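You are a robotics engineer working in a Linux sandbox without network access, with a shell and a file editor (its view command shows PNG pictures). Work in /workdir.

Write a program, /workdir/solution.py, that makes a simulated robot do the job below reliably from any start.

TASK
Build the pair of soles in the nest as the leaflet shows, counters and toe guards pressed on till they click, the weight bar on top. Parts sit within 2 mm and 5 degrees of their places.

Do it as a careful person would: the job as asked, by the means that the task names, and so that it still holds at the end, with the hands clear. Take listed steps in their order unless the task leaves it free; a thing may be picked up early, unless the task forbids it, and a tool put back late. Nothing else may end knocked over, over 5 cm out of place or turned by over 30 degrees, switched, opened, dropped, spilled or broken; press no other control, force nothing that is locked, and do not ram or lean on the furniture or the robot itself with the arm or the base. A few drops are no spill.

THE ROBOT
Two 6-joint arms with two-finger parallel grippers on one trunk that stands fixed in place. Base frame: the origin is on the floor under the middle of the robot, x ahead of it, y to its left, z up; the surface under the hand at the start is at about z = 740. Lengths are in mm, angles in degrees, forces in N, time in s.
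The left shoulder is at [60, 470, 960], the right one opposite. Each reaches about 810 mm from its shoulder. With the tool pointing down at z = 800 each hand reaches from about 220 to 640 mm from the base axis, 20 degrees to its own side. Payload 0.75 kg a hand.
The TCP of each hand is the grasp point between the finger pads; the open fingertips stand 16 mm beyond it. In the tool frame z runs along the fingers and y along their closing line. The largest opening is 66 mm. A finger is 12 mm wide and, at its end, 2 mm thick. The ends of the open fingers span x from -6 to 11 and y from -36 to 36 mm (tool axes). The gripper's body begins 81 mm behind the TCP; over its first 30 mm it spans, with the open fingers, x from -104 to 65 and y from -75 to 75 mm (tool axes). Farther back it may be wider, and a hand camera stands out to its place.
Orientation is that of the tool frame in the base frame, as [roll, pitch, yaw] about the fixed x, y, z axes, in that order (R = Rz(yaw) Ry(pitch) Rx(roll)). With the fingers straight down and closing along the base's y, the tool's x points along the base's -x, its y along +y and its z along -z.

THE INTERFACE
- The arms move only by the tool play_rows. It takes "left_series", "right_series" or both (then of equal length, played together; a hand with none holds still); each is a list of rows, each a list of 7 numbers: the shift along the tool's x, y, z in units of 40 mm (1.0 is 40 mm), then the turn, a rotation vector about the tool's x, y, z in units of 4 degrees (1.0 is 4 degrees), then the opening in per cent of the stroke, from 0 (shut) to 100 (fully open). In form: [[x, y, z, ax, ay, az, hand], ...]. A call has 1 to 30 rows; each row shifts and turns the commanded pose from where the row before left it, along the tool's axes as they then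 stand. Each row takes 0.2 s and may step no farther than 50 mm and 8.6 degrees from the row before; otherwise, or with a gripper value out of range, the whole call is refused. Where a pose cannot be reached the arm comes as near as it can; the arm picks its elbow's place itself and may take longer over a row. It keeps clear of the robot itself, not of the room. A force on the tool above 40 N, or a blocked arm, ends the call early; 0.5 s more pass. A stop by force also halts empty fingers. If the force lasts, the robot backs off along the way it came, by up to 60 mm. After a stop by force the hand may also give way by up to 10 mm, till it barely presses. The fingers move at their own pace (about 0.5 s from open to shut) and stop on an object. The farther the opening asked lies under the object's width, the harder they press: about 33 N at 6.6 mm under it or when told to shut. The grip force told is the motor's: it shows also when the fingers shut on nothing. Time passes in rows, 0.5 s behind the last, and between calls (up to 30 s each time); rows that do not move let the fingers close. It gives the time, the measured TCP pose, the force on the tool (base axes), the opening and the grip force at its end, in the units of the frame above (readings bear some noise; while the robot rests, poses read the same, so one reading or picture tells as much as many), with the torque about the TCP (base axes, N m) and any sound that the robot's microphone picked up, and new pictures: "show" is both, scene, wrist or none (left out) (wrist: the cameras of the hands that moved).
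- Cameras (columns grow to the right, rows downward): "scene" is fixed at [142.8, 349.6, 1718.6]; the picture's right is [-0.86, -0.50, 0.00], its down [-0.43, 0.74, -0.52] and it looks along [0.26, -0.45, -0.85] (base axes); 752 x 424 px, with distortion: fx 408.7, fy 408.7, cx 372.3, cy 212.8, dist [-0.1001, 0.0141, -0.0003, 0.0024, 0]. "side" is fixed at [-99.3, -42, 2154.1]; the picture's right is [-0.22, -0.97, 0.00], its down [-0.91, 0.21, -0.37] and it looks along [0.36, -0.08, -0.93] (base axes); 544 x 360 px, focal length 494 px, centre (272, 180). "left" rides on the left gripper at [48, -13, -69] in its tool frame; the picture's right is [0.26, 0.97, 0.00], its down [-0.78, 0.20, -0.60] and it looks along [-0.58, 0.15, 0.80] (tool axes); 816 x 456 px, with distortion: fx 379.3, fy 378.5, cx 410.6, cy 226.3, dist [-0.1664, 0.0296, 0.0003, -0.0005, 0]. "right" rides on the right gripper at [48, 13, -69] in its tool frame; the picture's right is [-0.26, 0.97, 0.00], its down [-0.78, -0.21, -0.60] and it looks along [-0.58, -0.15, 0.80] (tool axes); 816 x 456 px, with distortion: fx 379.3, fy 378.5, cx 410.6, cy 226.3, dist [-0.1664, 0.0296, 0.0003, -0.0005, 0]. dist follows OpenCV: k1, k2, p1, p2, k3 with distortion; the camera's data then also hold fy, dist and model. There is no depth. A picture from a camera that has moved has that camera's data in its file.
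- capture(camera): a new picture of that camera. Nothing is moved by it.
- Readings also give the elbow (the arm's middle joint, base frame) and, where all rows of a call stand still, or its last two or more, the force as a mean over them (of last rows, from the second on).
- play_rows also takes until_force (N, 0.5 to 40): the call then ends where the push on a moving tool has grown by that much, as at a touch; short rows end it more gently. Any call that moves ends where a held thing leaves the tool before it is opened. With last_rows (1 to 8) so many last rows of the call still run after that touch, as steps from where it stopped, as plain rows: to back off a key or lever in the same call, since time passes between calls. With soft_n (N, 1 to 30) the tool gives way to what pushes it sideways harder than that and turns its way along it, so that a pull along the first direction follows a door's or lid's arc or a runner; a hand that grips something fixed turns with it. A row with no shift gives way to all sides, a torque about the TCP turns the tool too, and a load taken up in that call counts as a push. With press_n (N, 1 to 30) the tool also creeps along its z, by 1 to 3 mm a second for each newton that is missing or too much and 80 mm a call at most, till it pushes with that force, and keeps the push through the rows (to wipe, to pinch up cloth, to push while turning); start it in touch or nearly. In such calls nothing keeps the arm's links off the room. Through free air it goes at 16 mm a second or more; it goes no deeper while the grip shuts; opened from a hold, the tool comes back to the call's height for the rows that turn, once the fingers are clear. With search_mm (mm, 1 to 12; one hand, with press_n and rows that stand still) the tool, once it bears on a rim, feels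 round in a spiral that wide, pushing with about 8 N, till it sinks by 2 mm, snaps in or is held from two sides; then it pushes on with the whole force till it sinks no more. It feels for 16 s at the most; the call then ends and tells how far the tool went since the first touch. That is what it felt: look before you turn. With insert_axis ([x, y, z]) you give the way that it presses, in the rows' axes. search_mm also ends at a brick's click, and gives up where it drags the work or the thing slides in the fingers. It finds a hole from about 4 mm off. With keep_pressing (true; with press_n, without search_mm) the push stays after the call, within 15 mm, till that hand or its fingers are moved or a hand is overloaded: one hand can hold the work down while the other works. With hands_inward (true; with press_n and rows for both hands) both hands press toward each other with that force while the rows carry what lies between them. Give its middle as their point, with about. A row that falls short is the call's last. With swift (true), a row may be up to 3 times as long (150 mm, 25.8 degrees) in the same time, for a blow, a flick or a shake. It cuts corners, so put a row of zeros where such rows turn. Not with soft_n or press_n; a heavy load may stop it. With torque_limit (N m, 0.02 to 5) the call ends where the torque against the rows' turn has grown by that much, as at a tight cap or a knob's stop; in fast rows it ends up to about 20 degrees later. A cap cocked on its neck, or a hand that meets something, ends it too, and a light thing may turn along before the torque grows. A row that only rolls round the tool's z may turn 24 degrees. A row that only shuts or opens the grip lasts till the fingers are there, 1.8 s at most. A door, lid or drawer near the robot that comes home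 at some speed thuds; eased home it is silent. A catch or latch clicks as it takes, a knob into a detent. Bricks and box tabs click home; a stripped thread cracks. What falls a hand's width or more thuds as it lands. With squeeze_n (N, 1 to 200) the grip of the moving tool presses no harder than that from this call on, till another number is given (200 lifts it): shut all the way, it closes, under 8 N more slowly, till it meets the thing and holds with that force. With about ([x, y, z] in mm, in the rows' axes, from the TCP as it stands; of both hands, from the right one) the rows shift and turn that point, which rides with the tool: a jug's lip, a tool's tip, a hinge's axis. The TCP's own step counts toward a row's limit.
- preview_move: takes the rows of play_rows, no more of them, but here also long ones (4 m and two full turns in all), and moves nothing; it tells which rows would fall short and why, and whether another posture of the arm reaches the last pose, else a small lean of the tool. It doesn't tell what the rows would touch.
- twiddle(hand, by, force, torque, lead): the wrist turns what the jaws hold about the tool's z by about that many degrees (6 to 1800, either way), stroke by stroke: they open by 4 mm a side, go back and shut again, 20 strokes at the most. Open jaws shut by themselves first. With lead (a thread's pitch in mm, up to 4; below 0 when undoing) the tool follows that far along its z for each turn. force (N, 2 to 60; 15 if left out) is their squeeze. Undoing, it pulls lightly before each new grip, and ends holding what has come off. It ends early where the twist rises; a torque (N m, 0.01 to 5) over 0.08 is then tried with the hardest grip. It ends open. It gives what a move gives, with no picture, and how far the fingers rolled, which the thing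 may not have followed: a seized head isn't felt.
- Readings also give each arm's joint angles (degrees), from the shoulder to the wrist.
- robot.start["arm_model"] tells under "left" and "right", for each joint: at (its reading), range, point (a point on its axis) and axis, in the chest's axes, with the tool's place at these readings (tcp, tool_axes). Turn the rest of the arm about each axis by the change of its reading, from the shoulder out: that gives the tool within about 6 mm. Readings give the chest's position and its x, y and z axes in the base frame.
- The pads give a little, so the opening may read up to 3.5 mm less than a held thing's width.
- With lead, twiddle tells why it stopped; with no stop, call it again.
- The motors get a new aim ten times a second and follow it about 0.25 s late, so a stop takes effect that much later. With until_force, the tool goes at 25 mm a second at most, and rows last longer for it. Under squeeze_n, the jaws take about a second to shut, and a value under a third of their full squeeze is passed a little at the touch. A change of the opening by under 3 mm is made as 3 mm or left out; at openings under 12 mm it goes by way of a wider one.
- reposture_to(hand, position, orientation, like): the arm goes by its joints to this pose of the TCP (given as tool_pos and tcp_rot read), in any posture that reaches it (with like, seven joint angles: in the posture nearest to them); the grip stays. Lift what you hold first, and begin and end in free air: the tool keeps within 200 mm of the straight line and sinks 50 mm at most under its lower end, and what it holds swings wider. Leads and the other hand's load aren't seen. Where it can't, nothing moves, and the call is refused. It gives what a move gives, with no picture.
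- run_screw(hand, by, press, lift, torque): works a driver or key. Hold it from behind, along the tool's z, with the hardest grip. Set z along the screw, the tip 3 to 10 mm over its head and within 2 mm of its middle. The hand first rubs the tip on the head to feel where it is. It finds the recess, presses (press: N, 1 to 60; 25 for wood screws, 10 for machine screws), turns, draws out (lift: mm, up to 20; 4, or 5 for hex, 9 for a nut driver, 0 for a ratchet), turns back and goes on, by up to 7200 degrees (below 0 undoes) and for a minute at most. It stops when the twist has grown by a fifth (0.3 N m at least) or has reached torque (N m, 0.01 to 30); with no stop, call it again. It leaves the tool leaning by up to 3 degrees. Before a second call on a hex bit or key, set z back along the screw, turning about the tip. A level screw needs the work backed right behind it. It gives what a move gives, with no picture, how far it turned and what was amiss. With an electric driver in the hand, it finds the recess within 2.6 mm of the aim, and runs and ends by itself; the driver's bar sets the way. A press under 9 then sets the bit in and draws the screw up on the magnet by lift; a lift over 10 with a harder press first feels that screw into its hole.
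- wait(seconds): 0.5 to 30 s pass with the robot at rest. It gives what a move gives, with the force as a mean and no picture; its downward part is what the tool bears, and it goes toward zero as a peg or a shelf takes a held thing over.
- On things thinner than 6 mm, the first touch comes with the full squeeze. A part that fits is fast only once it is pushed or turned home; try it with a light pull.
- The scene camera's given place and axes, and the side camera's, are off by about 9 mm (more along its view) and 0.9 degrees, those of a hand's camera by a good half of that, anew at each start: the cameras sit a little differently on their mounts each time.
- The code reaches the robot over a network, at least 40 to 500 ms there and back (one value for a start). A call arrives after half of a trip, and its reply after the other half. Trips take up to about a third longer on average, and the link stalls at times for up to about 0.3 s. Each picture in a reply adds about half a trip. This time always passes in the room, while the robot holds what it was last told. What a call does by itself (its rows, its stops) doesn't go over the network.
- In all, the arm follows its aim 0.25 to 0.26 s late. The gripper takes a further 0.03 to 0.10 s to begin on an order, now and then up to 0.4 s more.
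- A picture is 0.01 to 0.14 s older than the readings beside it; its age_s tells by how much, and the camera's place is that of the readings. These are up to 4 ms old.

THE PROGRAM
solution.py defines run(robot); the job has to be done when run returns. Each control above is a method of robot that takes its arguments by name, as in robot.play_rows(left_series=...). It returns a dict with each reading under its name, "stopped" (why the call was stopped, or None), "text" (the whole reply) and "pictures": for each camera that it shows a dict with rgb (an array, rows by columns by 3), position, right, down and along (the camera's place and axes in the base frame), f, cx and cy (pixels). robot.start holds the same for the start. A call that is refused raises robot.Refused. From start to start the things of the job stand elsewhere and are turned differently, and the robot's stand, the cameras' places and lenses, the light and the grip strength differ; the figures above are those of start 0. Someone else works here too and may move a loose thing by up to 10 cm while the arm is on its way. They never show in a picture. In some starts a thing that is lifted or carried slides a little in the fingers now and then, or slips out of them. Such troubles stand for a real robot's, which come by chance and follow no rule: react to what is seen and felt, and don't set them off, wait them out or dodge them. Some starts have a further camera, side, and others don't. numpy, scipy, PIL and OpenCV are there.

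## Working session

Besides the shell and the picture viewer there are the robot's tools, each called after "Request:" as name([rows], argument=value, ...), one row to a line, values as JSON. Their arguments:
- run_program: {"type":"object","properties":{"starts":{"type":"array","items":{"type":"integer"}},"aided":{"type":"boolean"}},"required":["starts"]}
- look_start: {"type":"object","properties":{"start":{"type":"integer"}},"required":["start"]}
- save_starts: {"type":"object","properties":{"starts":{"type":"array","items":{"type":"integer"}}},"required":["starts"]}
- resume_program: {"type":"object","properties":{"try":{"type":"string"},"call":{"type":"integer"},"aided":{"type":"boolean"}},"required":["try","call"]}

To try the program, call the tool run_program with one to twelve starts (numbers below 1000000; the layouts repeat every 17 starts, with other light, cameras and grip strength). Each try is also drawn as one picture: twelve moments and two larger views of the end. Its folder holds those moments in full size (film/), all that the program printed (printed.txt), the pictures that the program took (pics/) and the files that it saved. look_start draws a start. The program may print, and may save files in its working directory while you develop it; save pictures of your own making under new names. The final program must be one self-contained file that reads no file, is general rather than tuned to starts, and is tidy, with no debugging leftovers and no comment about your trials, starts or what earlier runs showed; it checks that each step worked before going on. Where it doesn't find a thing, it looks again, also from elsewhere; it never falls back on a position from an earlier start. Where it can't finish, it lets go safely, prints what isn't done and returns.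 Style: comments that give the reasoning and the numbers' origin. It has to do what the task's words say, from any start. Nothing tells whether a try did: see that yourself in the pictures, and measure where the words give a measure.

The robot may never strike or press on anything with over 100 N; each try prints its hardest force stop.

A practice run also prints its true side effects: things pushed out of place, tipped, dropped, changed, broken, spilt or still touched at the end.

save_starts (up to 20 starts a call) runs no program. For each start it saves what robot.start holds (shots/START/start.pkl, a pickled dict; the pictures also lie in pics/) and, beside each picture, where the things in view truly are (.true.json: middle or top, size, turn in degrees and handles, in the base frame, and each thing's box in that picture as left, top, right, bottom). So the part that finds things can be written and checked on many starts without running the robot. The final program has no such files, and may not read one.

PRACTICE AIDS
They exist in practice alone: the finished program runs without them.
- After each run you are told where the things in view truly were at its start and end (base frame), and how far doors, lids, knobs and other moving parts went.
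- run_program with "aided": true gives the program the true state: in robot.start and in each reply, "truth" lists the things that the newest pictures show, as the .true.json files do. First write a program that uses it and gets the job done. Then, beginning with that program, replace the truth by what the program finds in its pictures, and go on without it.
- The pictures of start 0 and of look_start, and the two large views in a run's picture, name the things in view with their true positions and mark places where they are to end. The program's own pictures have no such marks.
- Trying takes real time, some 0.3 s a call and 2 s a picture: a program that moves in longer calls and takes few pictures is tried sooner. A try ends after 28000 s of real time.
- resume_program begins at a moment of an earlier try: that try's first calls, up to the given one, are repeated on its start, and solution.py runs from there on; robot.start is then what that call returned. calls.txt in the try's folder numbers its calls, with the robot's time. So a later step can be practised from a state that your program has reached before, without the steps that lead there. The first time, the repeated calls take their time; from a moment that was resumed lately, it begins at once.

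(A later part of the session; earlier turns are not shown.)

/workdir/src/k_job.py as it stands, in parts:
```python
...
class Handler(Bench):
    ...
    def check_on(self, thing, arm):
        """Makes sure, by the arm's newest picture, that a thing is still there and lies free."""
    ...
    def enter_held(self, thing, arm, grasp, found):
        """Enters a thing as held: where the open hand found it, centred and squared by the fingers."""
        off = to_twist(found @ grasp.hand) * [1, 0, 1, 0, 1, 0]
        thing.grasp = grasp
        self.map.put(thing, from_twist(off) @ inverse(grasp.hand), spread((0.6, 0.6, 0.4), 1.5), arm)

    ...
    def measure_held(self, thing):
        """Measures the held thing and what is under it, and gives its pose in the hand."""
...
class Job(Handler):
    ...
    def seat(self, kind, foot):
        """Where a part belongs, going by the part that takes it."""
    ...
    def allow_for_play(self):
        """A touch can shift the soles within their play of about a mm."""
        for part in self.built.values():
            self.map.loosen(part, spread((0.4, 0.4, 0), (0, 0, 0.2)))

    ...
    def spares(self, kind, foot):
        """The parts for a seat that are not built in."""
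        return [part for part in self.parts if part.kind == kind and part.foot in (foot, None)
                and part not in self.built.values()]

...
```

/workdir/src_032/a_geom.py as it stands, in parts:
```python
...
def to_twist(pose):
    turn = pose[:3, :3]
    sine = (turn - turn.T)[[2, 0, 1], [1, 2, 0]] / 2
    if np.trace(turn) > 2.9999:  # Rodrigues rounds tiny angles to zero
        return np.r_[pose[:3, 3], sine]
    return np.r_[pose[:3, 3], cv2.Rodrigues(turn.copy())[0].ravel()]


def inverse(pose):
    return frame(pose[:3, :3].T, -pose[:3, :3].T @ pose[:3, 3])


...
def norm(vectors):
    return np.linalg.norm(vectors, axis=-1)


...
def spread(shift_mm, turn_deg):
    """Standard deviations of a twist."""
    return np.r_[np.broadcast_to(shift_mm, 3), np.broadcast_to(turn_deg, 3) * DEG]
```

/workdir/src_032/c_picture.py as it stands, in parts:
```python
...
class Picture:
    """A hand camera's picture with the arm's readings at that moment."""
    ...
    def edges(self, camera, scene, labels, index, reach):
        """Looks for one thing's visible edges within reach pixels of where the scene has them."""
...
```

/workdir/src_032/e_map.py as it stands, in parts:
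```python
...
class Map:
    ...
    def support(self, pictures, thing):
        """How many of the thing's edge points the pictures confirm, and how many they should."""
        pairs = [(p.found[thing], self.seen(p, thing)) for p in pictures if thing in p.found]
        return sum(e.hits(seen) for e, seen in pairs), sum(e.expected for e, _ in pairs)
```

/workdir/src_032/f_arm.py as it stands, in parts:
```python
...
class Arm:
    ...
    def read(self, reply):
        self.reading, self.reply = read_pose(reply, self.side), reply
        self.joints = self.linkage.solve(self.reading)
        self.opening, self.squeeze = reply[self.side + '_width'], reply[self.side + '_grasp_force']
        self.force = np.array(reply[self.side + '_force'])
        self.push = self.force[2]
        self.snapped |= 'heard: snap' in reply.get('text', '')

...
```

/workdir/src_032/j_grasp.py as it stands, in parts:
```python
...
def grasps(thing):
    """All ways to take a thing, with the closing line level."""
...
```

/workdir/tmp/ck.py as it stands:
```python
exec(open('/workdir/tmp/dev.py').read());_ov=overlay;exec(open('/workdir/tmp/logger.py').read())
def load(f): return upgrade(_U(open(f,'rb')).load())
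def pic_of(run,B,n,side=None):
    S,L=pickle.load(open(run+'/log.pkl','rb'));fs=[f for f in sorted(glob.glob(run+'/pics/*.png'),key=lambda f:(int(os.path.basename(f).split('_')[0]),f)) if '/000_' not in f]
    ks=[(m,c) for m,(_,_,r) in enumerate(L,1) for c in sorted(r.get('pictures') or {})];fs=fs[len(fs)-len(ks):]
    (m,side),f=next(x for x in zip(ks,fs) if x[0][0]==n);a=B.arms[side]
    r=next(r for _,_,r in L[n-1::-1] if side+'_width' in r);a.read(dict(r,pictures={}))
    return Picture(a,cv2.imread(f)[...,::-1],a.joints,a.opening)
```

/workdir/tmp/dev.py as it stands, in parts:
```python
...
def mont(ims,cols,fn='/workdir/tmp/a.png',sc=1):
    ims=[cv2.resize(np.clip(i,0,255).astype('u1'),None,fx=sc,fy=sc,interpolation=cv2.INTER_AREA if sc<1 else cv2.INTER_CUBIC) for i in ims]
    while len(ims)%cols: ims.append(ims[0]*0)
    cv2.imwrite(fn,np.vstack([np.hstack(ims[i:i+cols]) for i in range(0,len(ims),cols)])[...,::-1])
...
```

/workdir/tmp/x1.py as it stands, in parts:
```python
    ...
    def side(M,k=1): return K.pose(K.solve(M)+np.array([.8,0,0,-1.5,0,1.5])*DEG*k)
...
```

```bash
cd /workdir; cat src/c_picture.py src/e_map.py
```

```text
# ---------------------------------------------------------------- pictures

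# Lens and nominal mount of the hand cameras, from the robot's data sheet.
LENS = np.array([[379.3, 0, 410.6], [0, 378.5, 226.3], [0, 0, 1]])
DISTORTION = np.array([-0.1664, 0.0296, 0.0003, -0.0005])
COLUMNS, ROWS = 816, 456

# Colours as (log red/green, log blue/green), with the grey table at zero.
CHROMA = {'tan': (0.41, -0.65), 'teal': (-0.5, -0.04), 'blue': (-0.21, 0.55),
          'orange': (0.70, -0.98), 'red': (1.14, -0.07), 'yellow': (0.21, -1.33)}
FINGER = 255  # the fingers' label in a drawing


def nominal_mount(side):
    y = SIDES[side]
    axes = np.array([[0.256 * y, -0.7758, -0.5766], [0.9667, 0.2053 * y, 0.1528 * y],
                     [0, -0.5966, 0.8025]])
    return frame(rotation(cv2.Rodrigues(axes)[0]), (47.8, -12.7 * y, -69.0))


def project(points):
    """Camera coordinates to pixels. Points far outside the view are held at its border."""
    depth = np.maximum(points[..., 2], 5)
    x, y = np.clip(points[..., 0] / depth, -2, 2), np.clip(points[..., 1] / depth, -1.3, 1.3)
    k1, k2, p1, p2 = DISTORTION
    r2 = x * x + y * y
    gain = 1 + k1 * r2 + k2 * r2 * r2
    u = x * gain + 2 * p1 * x * y + p2 * (r2 + 2 * x * x)
    v = y * gain + 2 * p2 * x * y + p1 * (r2 + 2 * y * y)
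    return np.stack([u, v], -1) * np.diag(LENS)[:2] + LENS[:2, 2]


def onto_level(camera, pixels, z):
    """Where the rays of these pixels meet the level z."""
    plain = cv2.undistortPointsIter(np.array(pixels, float).reshape(-1, 1, 2), LENS, DISTORTION,
                                    None, None, (3, 30, 1e-7)).reshape(-1, 2)
    rays = lift(plain, 1) @ camera[:3, :3].T
    return camera[:3, 3] + rays * ((z - camera[2, 3]) / np.minimum(rays[:, 2:], -0.02))


def in_view(pixels, margin=4):
    return ((pixels > margin) & (pixels < [COLUMNS - margin, ROWS - margin])).all(-1)


def at_pixels(image, pixels):
    index = np.clip(np.rint(pixels).astype(int), 0, [COLUMNS - 1, ROWS - 1])
    return image[index[..., 1], index[..., 0]]


def chroma_of(rgb):
    log = np.log(rgb + 6)  # the offset quiets the noise of dark pixels
    return log[..., ::2] - log[..., 1:2]


def likeness(rgb, look):
    """From 0 to 1, how near the colours are to a coloured look."""
    return np.clip(1.5 - 1.6 * norm(chroma_of(rgb) - CHROMA[look]) / norm(CHROMA[look]), 0, 1)


def colour_of(look):
    red, blue = np.exp(CHROMA.get(look, (0, 0)))
    return np.array([red, 1, blue]) / norm([red, 1, blue])


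def finger_corners(opening, back):
    """Corners (finger, corner, back, xyz) of the tapered fingers, back mm behind their tips."""
    back = np.asarray(back, float)
    inner, outer = opening / 2 - 0.1 + 0.1 * back, opening / 2 + 2.15 + 0.43 * back
    far, near = -1.2 - 0.362 * back, 8.6 + 0.203 * back
    return np.array([[np.c_[x, s * y, 16 - back] for x, y in
                      ((far, inner), (near, inner), (near, outer), (far, outer))] for s in (-1, 1)])


def profiles(image, pixels, normals, reach):
    """The image across each edge point, at half pixels."""
    steps = np.arange(-2 * reach, 2 * reach + 1) / 2
    grid = (pixels[:, None] + normals[:, None] * steps[:, None]).astype('f4')
    return steps, cv2.remap(image, grid[..., 0], grid[..., 1], cv2.INTER_LINEAR,
                            borderMode=cv2.BORDER_REPLICATE)


def best_steps(steps, rgb, weights, gate):
    """The place and strength of the likeliest edge in each profile, near ones preferred.

    An edge is a fall of the colours weighted by weights; gate says how likely it is the right one.
    """
    steps, falls = steps[6:-6], (rgb[:, 5:-7] - rgb[:, 7:-5]) * weights
    slope, row, top = np.maximum(falls.sum(2), 0), np.arange(len(rgb)), len(steps) - 2
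    k = (np.sqrt(slope) * gate * np.exp(-0.4 * (steps / steps[-1]) ** 2)).argmax(1).clip(1, top)
    for _ in range(3):
        k = np.clip(k + (slope[row, k + 1] > slope[row, k]) - (slope[row, k - 1] > slope[row, k]),
                    1, top)
    a, b, c = slope[row, k - 1], slope[row, k], slope[row, k + 1]
    peak = np.clip((a - c) / np.minimum(a - 2 * b + c, -1e-9), -1, 1) / 4
    # The lens blurs light, not grey values, so the bright side bleeds over by up to a pixel.
    ratio = np.log((rgb[row, k + 11] + 6) / (rgb[row, k + 1] + 6)).clip(-1.6, 1.6)
    bleed = 0.55 * np.average(ratio, 1, abs(falls[row, k]) + 1e-6)
    return steps[k] + peak + bleed, b * gate[row, k] * (b >= np.maximum(a, c))


def edge_weights(look, behind):
    """Weights of red, green and blue whose sum falls from a look to the one behind it."""
    if look in CHROMA:
        # Measured square to the background's colour, shadows on the background vanish.
        back = colour_of(behind if behind != look else 'table')
        own = colour_of(look) - back * (back @ colour_of(look))
        return 2 * own / norm(own)
    if look == 'black' and behind in CHROMA:
        return -edge_weights(behind, 'table')
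    return np.full(3, 0.57 if look == 'white' else -0.57)


def edge_cues(rgb, shape, backgrounds):
    """The weights and the gate that pick out a shape's edges in profiles that run outward."""
    look = shape.look
    table = {behind: edge_weights(look, behind) for behind in set(backgrounds)}
    weights = np.array([table[behind] for behind in backgrounds])[:, None]
    if look in CHROMA:
        alike = likeness(rgb, look)  # beyond a rim may lie the thing's own, darker side
        return weights, np.clip(2 * (alike[:, :-12] - alike[:, 12:] * (not shape.by_rims)) - 0.4, 0, 1)
    if look == 'steel':  # it may be brighter or darker than what is behind it
        weights = weights * np.sign((rgb[:, 7:-5] - rgb[:, 5:-7]).sum(2, keepdims=True))
    gate = np.clip(2 - norm(chroma_of(rgb[:, :-12])) / 0.2, 0, 1)
    if look == 'black':  # its edge is the first rise, though a recess's rim beyond may be stronger
        grey = rgb[:, :-12, 1] + 6
        risen = np.maximum.accumulate(grey / np.minimum.accumulate(grey, 1), 1)
        gate *= np.clip((1.35 - risen) / 0.15, 0, 1)
    return weights, gate


class Edges:
    """Points of a shape paired with the picture's edges."""

    def __init__(self, points, pixels, normals, expected, reach):
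        self.points, self.pixels, self.normals, self.expected = points, pixels, normals, expected
        self.scale = max(reach / 4, 0.7)  # misses beyond this many pixels count less and less

    def misses(self, seen):
        """Pixels by which the model, at this pose in the camera's frame, lies off the edges."""
        return ((project(apply(seen, self.points)) - self.pixels) * self.normals).sum(1)

    def hits(self, seen):
        """The number of points found where the model has them, to a pixel or a third of a mm."""
        close = np.maximum(1, LENS[0, 0] / 3 / norm(apply(seen, self.points)))
        miss = self.misses(seen)
        rim = np.clip(np.median(np.r_[miss, 0]), -0.6, 0.6)  # from the camera's own blur
        return int((abs(miss - rim) < close).sum())

    def evidence(self, seen):
        """Normal equations for a twist of the thing."""
        miss, scale = self.misses(seen), self.scale
        slope = np.stack([(self.misses(seen @ shift(*step)) - miss) * 100
                          for step in np.eye(3) / 100], 1)
        # Blur and shadow make a thing look a little larger or smaller. That unknown rim of about
        # 0.4 px is solved for and dropped, lest it be taken for a change of distance.
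        rows = np.c_[slope, np.cross(self.points, slope), np.ones(len(miss))]
        # Neighbouring points err alike, so many of them tell little more than a few dozen.
        weight = 1 / (1 + (miss / scale) ** 2) / (0.25 * scale ** 2 * (1 + len(miss) / 40))
        full, pull = rows.T @ (rows * weight[:, None]), rows.T @ (miss * weight)
        link = full[:6, 6] / (full[6, 6] + 1 / 0.4 ** 2)
        return full[:6, :6] - np.outer(link, full[6, :6]), pull[:6] - link * pull[6]


def white_balance(images):
    """The gains that turn the commonest colour, the table's, to grey."""
    pixels = np.vstack([rgb[::4, ::4].reshape(-1, 3) for rgb in images]).astype('f4')
    pixels = pixels[(pixels.min(1) > 50) & (pixels.max(1) < 240)]
    chroma = np.log(pixels[:, ::2] / pixels[:, 1:2])
    common = np.median(chroma, 0)
    for radius in (0.2, 0.1, 0.05, 0.05):
        common = np.median(chroma[norm(chroma - common) < radius], 0)
    return np.exp([-common[0], 0, -common[1]]).astype('f4')


def find_mount(side, opening, images):
    """The camera's place on the hand, from the outline of the open fingers.

    In the median of several pictures the room blurs away and the fingers stay sharp.
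    """
    image = cv2.GaussianBlur(np.median(images, 0).astype('f4'), (0, 0), 0.7)
    lines, outward = [], []
    for sign, finger in zip((-1, 1), finger_corners(opening, np.linspace(0, 36, 19))):
        lines += [finger[0, 1:], finger[2, 1:], np.linspace(*finger[:2, 0], 10)[1:-1]]
        outward += [(-1, 0, 0)] * 18 + [(1, sign, 0)] * 18 + [(0, 0, 1)] * 8
    points, along = np.vstack(lines), np.vstack([np.gradient(line, axis=0) for line in lines])

    def outline(seen):
        pixels = project(apply(seen, points))
        normals = (project(apply(seen, points + along / 100)) - pixels)[:, ::-1] * [1, -1]
        out = project(apply(seen, points + np.divide(outward, 100))) - pixels
        return pixels, normals * (np.sign((normals * out).sum(1)) / norm(normals))[:, None]

    nominal = inverse(nominal_mount(side))
    grid = np.mgrid[-12:13, -12:13, -26:27:2].reshape(3, -1).T  # some 4 times the mounts' scatter
    pixels, normals = project(apply(nominal, points) + grid[:, None]), outline(nominal)[1]
    log = np.log(image.mean(2) + 10)
    contrast = at_pixels(log, pixels + 5 * normals) - at_pixels(log, pixels - 5 * normals)
    seen = shift(*grid[contrast.clip(-0.5, 0.8).sum(1).argmax()]) @ nominal
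    prior = np.diag(spread(8, 0.35) ** -2)
    for reach in (12, 8, 5, 3, 3):
        pixels, normals = outline(seen)
        place, strength = best_steps(*profiles(image, pixels, normals, reach + 3), -0.57,
                                     np.ones((len(points), 4 * reach + 1)))
        found = (strength > 6) & in_view(pixels)
        edges = Edges(points[found], (pixels + normals * place[:, None])[found], normals[found],
                      len(points), reach)
        for _ in range(3):
            weight, pull = edges.evidence(seen)
            pull = pull + prior @ to_twist(inverse(nominal) @ seen)
            seen = seen @ from_twist(-np.linalg.solve(weight + prior, pull))
    return inverse(seen)


class Picture:
    """A hand camera's picture with the arm's readings at that moment."""

    def __init__(self, arm, rgb, joints, opening):
        self.side, self.mount, self.joints, self.opening = arm.side, arm.mount, joints, opening
        self.wobble, self.found, self.ignored = np.zeros(6), {}, set()
        self.fingers = np.zeros((ROWS, COLUMNS), 'u1')
        for corners in finger_corners(self.opening, np.arange(0, 66, 4)):
            pixels = project(apply(inverse(self.mount), corners)).astype('i4')
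            for k in range(pixels.shape[1] - 1):
                cv2.fillConvexPoly(self.fingers, cv2.convexHull(pixels[:, k:k + 2].reshape(-1, 2)),
                                   FINGER)
        self.fingers = cv2.dilate(self.fingers, np.ones((5, 5)))
        self.blind = self.fingers.copy()  # where it is no use searching for parts
        self.image = cv2.GaussianBlur((rgb * arm.balance).astype('f4'), (0, 0), 0.7)

    def table_grey(self):
        pixels = self.image[::8, ::8][self.fingers[::8, ::8] == 0]
        return np.percentile(np.r_[pixels[norm(chroma_of(pixels)) < 0.08, 1], 140], 65)

    def draw(self, camera, scene):
        """Labels of the scene's (thing, pose) pairs: twice their number from 1, plus 1 on top faces.

        The camera looks down, so painting the slices from low to high hides what is behind.
        """
        cuts = []
        for number, (thing, pose) in enumerate(scene, 1):
            seen = inverse(camera) @ pose
            pixels = project(apply(seen, thing.shape.cloud))
            if not in_view(pixels, -10).any() or seen[2, 3] < -thing.shape.radius:
                continue
            pixels, first = np.rint(pixels * 8).astype('i4'), 0
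            for z, contours, top in thing.shape.slices:
                ends = first + np.cumsum([0] + [len(c) for c in contours])
                cuts.append((pose[2, 3] + z, 2 * number + int(top),
                             [pixels[a:b] for a, b in zip(ends, ends[1:])]))
                first = ends[-1]
        labels = np.zeros((ROWS, COLUMNS), 'u1')
        for _, label, polygons in sorted(cuts, key=lambda cut: cut[0]):
            cv2.fillPoly(labels, polygons, label, shift=3)
        return labels | self.fingers

    def edges(self, camera, scene, labels, index, reach):
        """Looks for one thing's visible edges within reach pixels of where the scene has them."""
        shape, seen, number = scene[index][0].shape, inverse(camera) @ scene[index][1], index + 1
        points = apply(seen, shape.edge)
        pixels = project(points)
        along = project(points + shape.along @ seen[:3, :3].T / 100) - pixels
        normals = along[..., ::-1] * [1, -1] / (norm(along)[..., None] + 1e-12)
        sides = [at_pixels(labels, pixels + normals * step) for step in (-1.9, 1.9)]
        own = [(s == 2 * number + 1) if shape.by_rims else (s // 2 == number) for s in sides]
        normals *= (own[0] * 1 - own[1])[..., None]
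        beyond = np.einsum('nkc,nkjc->nkj', normals, pixels[:, None] - pixels[:, :, None]).max(2)
        inside, outside = (at_pixels(labels, pixels + normals * step) for step in (-3.5, 3.5))
        # Far or grazing views of an edge, edges next to a finger and mere slivers are left out.
        keep = ((own[0] != own[1]) & (beyond < 0.05) & in_view(pixels) & (norm(points) < 520)
                & (-points @ camera[2, :3] > 0.42 * norm(points))
                & np.isin(inside // 2, (0, number)) & (outside != FINGER))
        looks = np.array(['table'] + [thing.shape.look for thing, _ in scene] + [''] * FINGER)
        if shape.look == 'black':  # its top is the plate's grey; only its sides stand out there
            keep &= (looks[outside // 2] != 'plate') | (shape.edge[..., 2] == 0)
        keep &= keep.cumsum(1) <= 1 + (shape.edge.shape[1] > 2)
        if not keep.any():
            return Edges(np.zeros((0, 3)), np.zeros((0, 2)), np.zeros((0, 2)), 0, reach)
        pixels, normals = pixels[keep], normals[keep]
        steps, rgb = profiles(self.image, pixels, normals, reach + 3)
        place, strength = best_steps(steps, rgb, *edge_cues(rgb, shape, looks[outside[keep] // 2]))
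        pixels = pixels + normals * place[:, None]
        found = (strength > 4) & (at_pixels(self.fingers, pixels) == 0)
        return Edges(shape.edge[keep][found], pixels[found], normals[found], len(found), reach)


# ---------------------------------------------------------------- the map

class Thing:
    """A thing and its estimated pose: value is in the room, or in the hand while it is held."""

    def __init__(self, name, roll=0):
        self.name = name
        self.lie(roll)
        self.kind = name.removeprefix('left ').removeprefix('right ')
        self.foot = name.split()[0] if name != self.kind else None
        self.value = self.prior = np.eye(4)
        self.holder = self.grasp = None  # the arm that holds it, and how
        self.tried = []  # the (arm, grasp) pairs used on it so far
        self.clicked = self.tamped = False  # since it was last taken

    def lie(self, roll):
        """Gives it the shape that it has when upright, at roll 0, or when fallen."""
        self.roll, self.shape = roll, FALLEN[self.name, roll] if roll else SHAPES[self.name]

    @property
    def freedom(self):
        """Scales the deviations of its pose: a round thing's yaw can't be seen, and is held still."""
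        return np.r_[np.ones(5), 1 if period_of(self.kind) > 1 else 0.01]

    @property
    def pose(self):
        return self.holder.hand @ self.value if self.holder else self.value

    def offset(self):
        return to_twist(inverse(self.prior) @ self.value)

    def correct(self, step):
        self.value = self.value @ from_twist(step)


class Map:
    """Both arms' calibrations and all things' poses, estimated together from picture edges.

    It is a Kalman filter whose update is iterated: fit() moves the values to suit some pictures
    and the priors, commit() makes the result the new priors.
    """

    WOBBLE = spread(0.3, 0.08)  # what the calibration leaves unexplained in a single picture

    def __init__(self, calibrations):
        self.calibrations, self.things, self.slots = calibrations, [], {}
        self.covariance = self.posterior = np.zeros((0, 0))
        for calibration in calibrations.values():
            self.reset(calibration, Calibration.SPREAD)

    def reset(self, node, deviation):
        """Forgets what is known of a node but its value, which is now known to this deviation."""
        if node not in self.slots:
            self.slots[node] = len(self.covariance) + np.arange(len(deviation))
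            self.covariance = np.pad(self.covariance, (0, len(deviation)))
        slot = self.slots[node]
        self.covariance[slot] = self.covariance[:, slot] = 0
        self.covariance[slot, slot] = deviation ** 2
        node.prior = node.value

    def loosen(self, thing, deviation):
        self.covariance[self.slots[thing], self.slots[thing]] += (deviation * thing.freedom) ** 2

    def put(self, thing, value, deviation, holder=None):
        if thing not in self.things:
            self.things.append(thing)
        thing.value, thing.holder = value, holder
        thing.lie(thing.roll)
        self.reset(thing, deviation * thing.freedom)

    def forget(self, thing):
        thing.value, thing.holder = thing.pose, None
        thing.lie(0)
        if thing in self.things:
            self.things.remove(thing)
        self.reset(thing, spread(1, 1))

    def hand(self, picture):
        return self.calibrations[picture.side].hand(picture.joints) @ from_twist(picture.wobble)

    def camera(self, picture):
        return self.hand(picture) @ picture.mount

    def cameras(self, pictures):
        return [self.camera(picture) for picture in pictures]

    def seen(self, picture, thing):
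        """The thing's pose in the camera's frame."""
        if thing.holder and thing.holder.side == picture.side:
            return inverse(picture.mount) @ thing.value
        return inverse(self.camera(picture)) @ thing.pose

    def match(self, picture, reach, only=None):
        """Pairs things with edges. reach is in pixels, one number or a function of the thing."""
        camera = self.camera(picture)
        scene = [(thing, camera @ self.seen(picture, thing)) for thing in self.things]
        labels = picture.draw(camera, scene)
        for number, (thing, _) in enumerate(scene):
            if (only is None or thing in only) and thing not in picture.ignored:
                pixels = reach(thing) if callable(reach) else reach
                picture.found[thing] = picture.edges(camera, scene, labels, number, pixels)

    def step(self, pictures):
        """One Gauss-Newton step on all values and on each picture's wobble."""
        size = len(self.covariance)
        matrix = np.zeros((size + 6 * len(pictures),) * 2)
        matrix[:size, :size] = np.linalg.inv(self.covariance)
        offsets = np.concatenate([node.offset() for node in self.slots])
        vector = np.r_[matrix[:size, :size] @ offsets,
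                       np.concatenate([p.wobble / self.WOBBLE ** 2 for p in pictures])]
        for k, picture in enumerate(pictures):
            calibration, own = self.calibrations[picture.side], size + 6 * k + np.arange(6)
            matrix[own, own] += self.WOBBLE ** -2
            of_hand = np.c_[calibration.slopes(picture.joints), np.eye(6)]
            for thing, edges in picture.found.items():
                if len(edges.points) < 6 or thing in picture.ignored:
                    continue
                seen, slopes, slot = self.seen(picture, thing), np.eye(6), self.slots[thing]
                if not thing.holder:
                    slopes = np.c_[slopes, -adjoint(inverse(picture.mount @ seen)) @ of_hand]
                    slot = np.r_[slot, self.slots[calibration], own]
                weight, pull = edges.evidence(seen)
                matrix[np.ix_(slot, slot)] += slopes.T @ weight @ slopes
                vector[slot] += slopes.T @ pull
        posterior = np.linalg.inv(matrix)
        step = -posterior @ vector
        self.posterior = (posterior + posterior.T)[:size, :size] / 2
        for node, slot in self.slots.items():
            node.correct(step[slot])
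        for picture, change in zip(pictures, step[size:].reshape(-1, 6)):
            picture.wobble = picture.wobble + change

    def fit(self, pictures, reaches, only=None):
        for reach in reaches:
            for picture in pictures:
                self.match(picture, reach, only)
            self.step(pictures)
            self.step(pictures)

    def commit(self):
        self.covariance = self.posterior.copy()
        for node in self.slots:
            node.prior = node.value

    def settle(self, thing, level):
        """Takes it as known that a thing lies flat on a level, which corrects the rest as well."""
        slot, pose = self.slots[thing][2:5], thing.pose
        off = to_twist(inverse(flat(*pose[:2, 3], level, yaw_of(pose))) @ pose)[2:5]
        gain = self.covariance[:, slot] @ np.linalg.inv(
            self.covariance[np.ix_(slot, slot)] + np.diag(spread(0.15, 0.05)[2:5] ** 2))
        for node, own in self.slots.items():
            node.correct(-gain[own] @ off)
        self.posterior = self.covariance - gain @ self.covariance[slot]
        self.commit()

    def revert(self, pictures):
        for picture in pictures:
            picture.wobble = np.zeros(6)
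        for node in self.slots:
            node.value = node.prior

    def support(self, pictures, thing):
        """How many of the thing's edge points the pictures confirm, and how many they should."""
        pairs = [(p.found[thing], self.seen(p, thing)) for p in pictures if thing in p.found]
        return sum(e.hits(seen) for e, seen in pairs), sum(e.expected for e, _ in pairs)
```

```bash
cd /workdir; cat src/i_bench.py
```

```text
# ---------------------------------------------------------------- looking and moving about

# The parts in the leaflet's order, each with the foot that it goes on.
ORDER = [(kind, foot) for kind in ('outsole', 'midsole', 'shank', 'heel cushion', 'side pad',
                                   'ball pad', 'toe guard', 'heel counter', 'insole')
         for foot in SIDES] + [('weight bar', None)]
# Places (x, y, heading, pitch) from which the left camera covers its half of the table.
SURVEY = ((260, 340, -20, -15), (260, 180, -20, -15), (260, 60, -20, -15), (290, -20, -20, 0),
          (400, 40, -25, 5), (400, 100, 0, -15), (470, 220, -40, -15), (470, 340, -15, -15),
          (470, 380, 40, -15), (470, 460, 40, -15), (470, 500, 0, -15), (300, 500, 0, -15))
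SURVEY_HEIGHT = 940.0
TRAVEL = POCKET_FLOOR + PIN_HEIGHT + 22  # what is carried stays this high, over the nest's pins
ON_TABLE = spread((20, 20, 0.15), (0.05, 0.05, 20))
ANYHOW = spread((20, 20, 8), (10, 10, 20))


class Bench:
    """The two arms and what is known of the table."""

    def __init__(self, robot):
        self.arms = {side: Arm(robot, side) for side in SIDES}
        self.map = Map({side: arm.calibration for side, arm in self.arms.items()})
        self.nest, self.leaflet = Thing('nest'), None
        self.parts = [Thing(f'{foot} {kind}' if f'{foot} {kind}' in SHAPES else kind)
                      for kind, foot in ORDER]
        self.built = {}  # (kind, foot): the part that sits there
        self.bare = np.zeros(CELLS.shape[:2], bool)  # where the table itself was seen
        self.working = None  # the arm that is not parked

    def others(self, *things):
        return [other for other in self.map.things if other not in things and not other.holder]

    def missing(self):
        return [part for part in self.parts if part not in self.map.things]

    # ---- moving

    def clear_of_leaflet(self, arm, hand, margin=12):
        points = [BODY, finger_points(arm.opening)[::7]]
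        points += [apply(thing.value, thing.shape.outline) for thing in self.map.things
                   if thing.holder is arm]
        return not (self.leaflet and self.leaflet.touches(apply(hand, np.vstack(points)), margin))

    def route(self, arm, goal):
        """Corners of a way up, across and to above the goal, round the leaflet if need be."""
        start = arm.calibration.hand(arm.aim)
        if norm(goal[:2, 3] - start[:2, 3]) < 8 and norm(to_twist(inverse(start) @ goal)[3:]) < 0.2:
            return [goal]
        load = np.vstack([TIP, *(apply(thing.value, thing.shape.outline)
                                 for thing in self.map.things if thing.holder is arm)])

        def aloft(hand, inward=0, higher=0):
            rise = max(0, TRAVEL - apply(hand, load)[:, 2].min()) + higher
            return shift(*-inward * about_z(arm.bearing(hand))[:2, 0], rise) @ hand

        def ways_across():
            for inward in (0, 50, 100, 150, 200):
                yield [aloft(start, inward), aloft(goal, inward)]
            # A hand that leans far can't keep its lean on every way; then the joints go straight.
            for higher, inward in itertools.product((20, 60, 120), (0, 80)):
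                ends = [arm.solve(aloft(hand, inward, higher), 0.0) for hand in (start, goal)]
                if all(end is not None for end in ends):
                    steps = np.linspace(*ends, int(abs(ends[1] - ends[0]).max() / (5 * DEG)) + 2)
                    hands = [arm.calibration.hand(joints) for joints in steps]
                    if min(apply(hand, np.vstack([load, BODY]))[:, 2].min() for hand in hands) > TRAVEL:
                        yield hands

        for across in ways_across():
            corners = [start, aloft(start), *across, aloft(goal), goal]
            legs = [(a, b) for a, b in zip(corners, corners[1:]) if not np.allclose(a, b)]
            # The way's own ends are given, so they may lie nearer to a limit than the rest.
            poses = [pose for a, b in legs for pose in arm.between(a, b, 25)
                     if min(norm((pose - end)[:2, 3]) for end in (start, goal)) > 1]
            joints = [arm.solve(pose, 1.5 * DEG) for pose in poses]
            if (all(q is not None for q in joints)
                    and all(abs(p - q).max() < 25 * DEG for p, q in zip(joints, joints[1:]))
                    and all(self.clear_of_leaflet(arm, pose, 8) for pose in poses)):
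                return [b for _, b in legs]
        raise Setback('no free way there')

    def park(self, arm):
        arm.move(*self.route(arm, hand_pose((330, 520 * SIDES[arm.side], 1000))), grip=STROKE)
        self.working = None

    def go(self, arm, goal, **options):
        """Brings an arm down on a pose, with the other one out of the way."""
        if self.working not in (None, arm):
            self.park(self.working)
        self.working = arm
        arm.land(*self.route(arm, raised(goal, 20))[:-1], goal, **options)

    def viewpoints(self, arm, point, distance):
        """Hand poses, handiest first, that show the point just over the fingertips."""
        target = arm.mount[:3, 3] * [1, 0, 1] + distance * about_y(-20 * DEG)[:, 2]
        bearing = arm.bearing(shift(*point))
        views = []
        for turn, pitch in itertools.product(range(-135, 136, 15), (-15, 0, 12, 24)):
            hand = hand_pose(point, bearing + turn * DEG, pitch * DEG) @ shift(*-target)
            joints = arm.solve(raised(hand, 20))
            if (joints is not None and arm.solve(hand) is not None and hand[2, 3] > TRAVEL
                    and self.clear_of_leaflet(arm, hand, 20)):
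                views.append((norm(joints - arm.joints) + abs(pitch) / 25, len(views), hand))
        return [hand for *_, hand in sorted(views)]

    def views(self, point, distance, count, arms=None, apart=40 * DEG):
        """Up to count (arm, pose) pairs that show a point from different sides."""
        arms = arms or sorted(self.arms.values(), key=lambda arm: norm(
            arm.linkage.shoulder[:2] - point[:2]) - 80 * (arm is self.working))
        chosen = []
        for arm in arms:
            for hand in self.viewpoints(arm, point, distance):
                if len(chosen) < count and all(
                        abs(wrap(heading_of(hand) - heading_of(h))) > apart for _, h in chosen):
                    chosen.append((arm, hand))
        return chosen

    def pictures_from(self, views):
        pictures = []
        for arm, hand in views:
            self.go(arm, hand, grip=STROKE, show=True)
            pictures.append(Picture(arm, *arm.snapshot()))
        return pictures

    def survey_views(self, arm, turn=0):
        y = SIDES[arm.side]
        hands = [hand_pose((x, out * y, SURVEY_HEIGHT), (heading + turn) * y * DEG, pitch * DEG)
                 for x, out, heading, pitch in SURVEY]
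        return [(arm, hand) for hand in hands if arm.solve(raised(hand, 20), 4 * DEG) is not None
                and self.clear_of_leaflet(arm, hand)]

    # ---- finding

    def lay(self, thing, pose):
        """Enters a thing: flat on the table or the nest, unless it may lie on something else."""
        under = at_cells(heights(self.others(thing)), footprint(thing, pose))
        if thing is self.nest:
            self.map.put(thing, flat(*pose[:2, 3], POCKET_FLOOR, yaw_of(pose)), ON_TABLE)
        elif thing.roll:
            self.map.put(thing, pose, ANYHOW)
        elif np.mean(abs(under - PLATE) < 1) > 0.6 and under.max() < PLATE + 1 and abs(pose[2, 3] - PLATE) < 5:
            self.map.put(thing, flat(*pose[:2, 3], PLATE, yaw_of(pose)), ON_TABLE)
        elif (thing.kind in ('shank', 'insole') or under.max() > TABLE + 1  # these two have rests
              or abs(pose[2, 3] - TABLE) > 9 or tilt_of(pose) > 12 * DEG):
            self.map.put(thing, pose, ANYHOW)
        else:
            self.map.put(thing, flat(*pose[:2, 3], TABLE, yaw_of(pose)), ON_TABLE)

    def find(self, things, pictures, above=0.0):
        """Searches the pictures for those things that are not on the map, and enters them."""
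        for picture in pictures if self.leaflet else ():
            self.leaflet.blot_out(picture, self.map.camera(picture))
        for look in ('plate', 'tan', 'white', 'teal', 'steel', 'black', 'blue', 'orange', 'red',
                     'yellow'):  # things that may hide others come first
            missing = [t for t in things if t.shape.look == look and t not in self.map.things]
            views = list(zip(pictures, self.map.cameras(pictures)))
            # Only a wall that was seen before and then lost may have fallen over.
            forms = {(t.name, roll) for t in missing
                     for roll in (0, *ROLLS * (t.kind in WALLS and t in self.map.slots))}
            groups = [(name, roll, group) for name, roll in sorted(forms)
                      for group in sightings(views, Thing(name, roll), above, self.others())]
            for name, roll, group in sorted(groups, key=lambda entry: -sum(s.worth for s in entry[2])):
                thing = next((t for t in missing if t.name == name), None)
                if thing and sum(s.worth for s in group) > 0.45 and self.is_new(thing, group[0]):
                    thing.lie(roll)
                    self.enter(thing, group)
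                    missing.remove(thing)
            if groups:
                for _ in range(5):
                    self.map.step(pictures)

    def is_new(self, thing, sighting):
        """Whether a sighting is not the leaflet, the side of another thing, or a like one found before."""
        picture, edges = next(iter(sighting.edges.items()))
        camera = self.map.camera(picture)
        if self.leaflet and self.leaflet.touches(
                np.linspace(sighting.pose[:3, 3], camera[:3, 3], 60), 5):
            return False
        underside = footprint(thing, sighting.pose)
        if thing.kind == 'shank' and np.mean(
                at_cells(heights(self.others()), underside) > underside[:, 2] + 4) > 0.15:
            return False
        labels = picture.draw(camera, [
            (other, other.pose) for other in self.map.things if other.shape.look == thing.shape.look])
        taken = cv2.dilate(labels * (labels != FINGER), np.ones((9, 9)))
        return np.mean(at_pixels(taken, edges.pixels) > 0) < 0.45

    def enter(self, thing, group):
        self.lay(thing, group[0].pose)
        for sighting in group:
            # A part that looks the same when turned may have been fitted the other way round.
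            turn = yaw_of(sighting.pose) - yaw_of(thing.pose)
            for picture, edges in sighting.edges.items():
                edges.points = edges.points @ about_z(turn - wrap(turn, period_of(thing.kind))).T
                picture.found[thing] = edges

    def note_bare_table(self, picture):
        camera = self.map.camera(picture)
        points = apply(inverse(camera), lift(CELLS.reshape(-1, 2), TABLE))
        pixels = project(points)
        grey = picture.image[..., 1] / picture.table_grey()
        plain = (norm(chroma_of(picture.image)) < 0.09) & (grey > 0.6) & (picture.fingers == 0)
        self.bare |= (in_view(pixels) & at_pixels(plain, pixels)
                      & (norm(points) < 2 * (camera[2, 3] - TABLE))).reshape(self.bare.shape)

    def survey(self):
        """Calibrates the cameras and arms, and finds the nest, the leaflet and the parts."""
        for arm in self.arms.values():
            self.park(arm)
        pictures = []
        for turn in (0, 25, -25):
            for arm in self.arms.values():
                shots = []
                for _, hand in self.survey_views(arm, turn):
                    self.go(arm, hand, grip=STROKE, show=True)
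                    shots.append(arm.snapshot())
                images = [rgb for rgb, _, _ in shots]
                arm.balance = white_balance(images)
                arm.mount = find_mount(arm.side, arm.opening, images)
                pictures += [Picture(arm, *shot) for shot in shots]
            self.find([self.nest], pictures)
            if self.nest in self.map.things:
                break
        else:
            raise Setback('the nest is nowhere to be seen')
        self.leaflet = Leaflet(pictures, self.map.cameras(pictures), self.nest.pose)
        # More views of the nest, from several sides, tell the joints' errors apart.
        for arm in sorted(self.arms.values(), key=lambda arm: arm is not self.working):
            for view in self.views(self.nest.pose[:3, 3], 270, 3, [arm]):
                pictures += self.pictures_from([view])
                for reach in (36, 24, 16, 10, 6):
                    self.map.match(pictures[-1], reach)
                    self.map.step(pictures)
        self.map.fit(pictures, (5, 3))
        self.find(self.parts, pictures)
        self.map.fit(pictures, (6, 3))
        self.leaflet = Leaflet(pictures, self.map.cameras(pictures), self.nest.pose)
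        self.map.commit()
        for picture in pictures:
            self.note_bare_table(picture)

    def absorb(self, pictures, reach=12, wanted=()):
        """Refines the map with new pictures, and searches them for the wanted things.

        A thing that a picture doesn't bear out may have been nudged; if that doesn't explain it,
        it is left out of that picture.
        """
        for thing in self.map.things:
            self.map.loosen(thing, spread((0.05, 0.05, 0.01), (0, 0, 0.03)))
        doubted = set()
        while True:
            self.map.fit(pictures, (reach, reach * 2 // 3, 5, 3))
            amiss = [(picture, thing) for picture in pictures for thing in self.map.things
                     if thing not in picture.ignored and 0 <= self.borne_out([picture], thing) < 0.35]
            if not amiss:
                break
            self.map.revert(pictures)
            for picture, thing in amiss:
                if thing in doubted or thing is self.nest:
                    picture.ignored.add(thing)
            for thing in {thing for _, thing in amiss} - doubted - {self.nest}:
                self.map.loosen(thing, spread((1.5, 1.5, 0), (0, 0, 1)))
                doubted.add(thing)
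        for above in (0, 22):  # on the table, or as high as the soles in the nest
            if any(thing not in self.map.things for thing in wanted):
                self.find(wanted, pictures, above)
                self.map.fit(pictures, (5, 3))
        self.map.commit()
        for picture in pictures:
            self.note_bare_table(picture)

    def borne_out(self, pictures, thing):
        """The share of a thing's edges that the pictures confirm; -1 if too little of it shows."""
        hits, expected = self.map.support(pictures, thing)
        if expected < 12:
            return -1
        return 0 if all(thing in picture.ignored for picture in pictures) else hits / expected

    def hunt(self, thing, near=None):
        """Looks for a thing where it was last, on the large things, and all over the table."""
        self.map.forget(thing)
        places = [] if near is None else [(near, 200, 3), (near, 320, 4)]
        places += [(base.pose[:3, 3], 230, 2) for base in self.others()
                   if base.shape.radius > 90 and thing.kind == 'shank']
        rounds = [lambda at=at, rest=rest: self.views(np.r_[at[:2], TABLE + 10], *rest)
                  for at, *rest in places]
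        rounds += [lambda arm=arm, turn=turn: self.survey_views(arm, turn)
                   for turn in (20, -20) for arm in self.arms.values()]
        for views in rounds:
            pictures = self.pictures_from(views())
            if pictures:
                self.absorb(pictures, wanted=self.missing())
            note('  hunt', thing.name, len(pictures), thing in self.map.things and thing.pose[:3, 3], thing.roll, picture=pictures[0] if pictures else None)
            if thing in self.map.things:
                return
```

```bash
cd /workdir; cat > tmp/w8.py <<'EOF'
import sys,re,os
exec(open('/workdir/tmp/ck.py').read())
def note(*a,**k): pass
VAR=sys.argv[1] if len(sys.argv)>1 else ''
if VAR: exec(open(VAR).read())
def case(run,lines,show=False):
    n0=int(lines[0].split()[0]);m=re.search(r'(toe guard|heel counter) (left|right) \[.* (left|right) (-?[\d.]+)',lines[0])
    job=load(glob.glob(run+'/ck/%04d_*'%n0)[0]);kind,foot,side,pitch=m.groups();arm=job.arms[side]
    thing=job.spares(kind,foot)[0];S,L=pickle.load(open(run+'/log.pkl','rb'));out=[];ims=[]
    def at(n):
        p=pic_of(run,job,n);rgb=None
        fs=p.image;arm.snapshot=lambda:(RGB[0],arm.joints,arm.opening);return p
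    for l in lines[1:]:
        w=l.split()
        if len(w)<3 or not w[0].isdigit(): continue
        n=int(w[0])
        if w[2] in('view','held'):
            S_,L_=S,L;fs=[f for f in sorted(glob.glob(run+'/pics/*.png'),key=lambda f:(int(os.path.basename(f).split('_')[0]),f)) if '/000_' not in f]
            ks=[(m,c) for m,(_,_,r) in enumerate(L,1) for c in sorted(r.get('pictures') or {})];fs=fs[len(fs)-len(ks):]
            f=next(f for k,f in zip(ks,fs) if k[0]==n);r=next(r for _,_,r in L[n-1::-1] if side+'_width' in r);arm.read(dict(r,pictures={}))
            rgb=cv2.imread(f)[...,::-1];arm.snapshot=lambda:(rgb,arm.joints,arm.opening)
            if w[2]=='view': job.check_on(thing,arm)
            else:
                P=[];ab=job.absorb;job.absorb=lambda p,*a,**k:(P.append(p[0]),ab(p,*a,**k));job.measure_held(thing);del job.absorb
                sup=job.map.support(P[-1:],thing);e=to_twist(inverse(job.seat(kind,foot))@thing.pose)/spread(1,1)
                if show: ims.append(_ov(job.map,P[-1],1,str(n)));print(n,sup,e)
        elif w[2]=='grip':
            arm.read(dict(L[n-2][2],pictures={}));found=inverse(arm.hand)@thing.pose
            g=min((g for g in grasps(thing) if not g.rough),key=lambda g:norm(to_twist(found@g.hand)/spread(1,1)))
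            arm.read(dict(L[n-1][2],pictures={}));job.enter_held(thing,arm,g,found);job.allow_for_play()
        elif w[2]=='down': down=e
        elif w[2]=='after':
            a=[float(x) for x in re.search(r'after \(.*?\) \[.*?\] \[(.*?)\]',l).group(1).split()]
            print(run[-2:],kind[:3],foot[0],side[0],pitch,sup,'down',down,'END',a[1],a[5],flush=True)
            if show: mont([ims[0],ims[-1]],2)
            return down,a
res=[]
only=os.environ.get('ONLY')
for run in sorted(glob.glob('/workdir/runs/031_start*')):
    T=open(run+'/out.txt').read().split('\n')
    for k,l in enumerate(T):
        if re.search(r'(toe guard|heel counter) (left|right) \[.* (left|right) (-?[\d.]+)',l):
            if only and not re.search(only,run[-2:]+l[10:]): continue
            end=next((j for j in range(k+1,len(T)) if re.search('RESULT|SETBACK|carry',T[j])),None)
            if end and 'RESULT' in T[end]: res.append(case(run,T[k:end],bool(os.environ.get('SHOW'))))
d=np.array([(r[0][5],r[1][5]) for r in res]);print('rms end-down',np.sqrt(((d[:,0]-d[:,1])**2).mean()),'corr',np.corrcoef(d.T)[0,1] if len(d)>2 else '')
EOF
cat > tmp/v1.py <<'EOF'
_src=open('/workdir/src/c_picture.py').read().replace("> 0.42 * norm(points))","> (0.1 if scene[index][0].holder else 0.42) * norm(points))")
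_ns=dict(globals());exec(_src,_ns);Picture.edges=types.FunctionType(_ns['Picture'].edges.__code__,globals())
EOF
ONLY="18 toe guard left" SHOW=1 python tmp/w8.py; ONLY="18 toe guard left" SHOW=1 python tmp/w8.py tmp/v1.py
```

```text
388 (28, 43) [ 0.27 -0.49 23.63  0.42  1.81  6.  ]
391 (31, 43) [ 0.9   0.38 11.15 -0.79 -0.68  0.97]
395 (31, 43) [ 0.34 -0.34 10.29 -0.78  0.38 -1.28]
397 (30, 44) [-0.97 -0.26  9.82 -0.89  0.61 -0.99]
399 (27, 38) [ 0.59  0.36 12.23  0.51 -0.23  0.12]
402 (22, 32) [-0.11  0.27  1.68  0.9   0.29 -0.29]
18 toe l r -28.0 (22, 32) down [-0.11  0.27  1.68  0.9   0.29 -0.29] END -0.18 -4.2
rms end-down 3.9100563758067137 corr 
388 (33, 43) [ 0.19 -0.43 24.18  1.83  1.66  5.53]
391 (36, 45) [ 1.51  1.   12.38  0.84 -1.15  1.86]
395 (39, 47) [ 0.98  0.26 11.68  0.92  0.07 -0.49]
397 (36, 45) [-0.32  0.26 11.41  0.79  0.16 -0.13]
399 (37, 49) [ 0.77  0.41 14.01  2.77 -0.65 -0.02]
402 (48, 58) [ 0.05  0.33  3.41  3.08 -0.19 -0.3 ]
18 toe l r -28.0 (48, 58) down [ 0.05  0.33  3.41  3.08 -0.19 -0.3 ] END -0.18 -4.2
rms end-down 3.897161054837944 corr 
```

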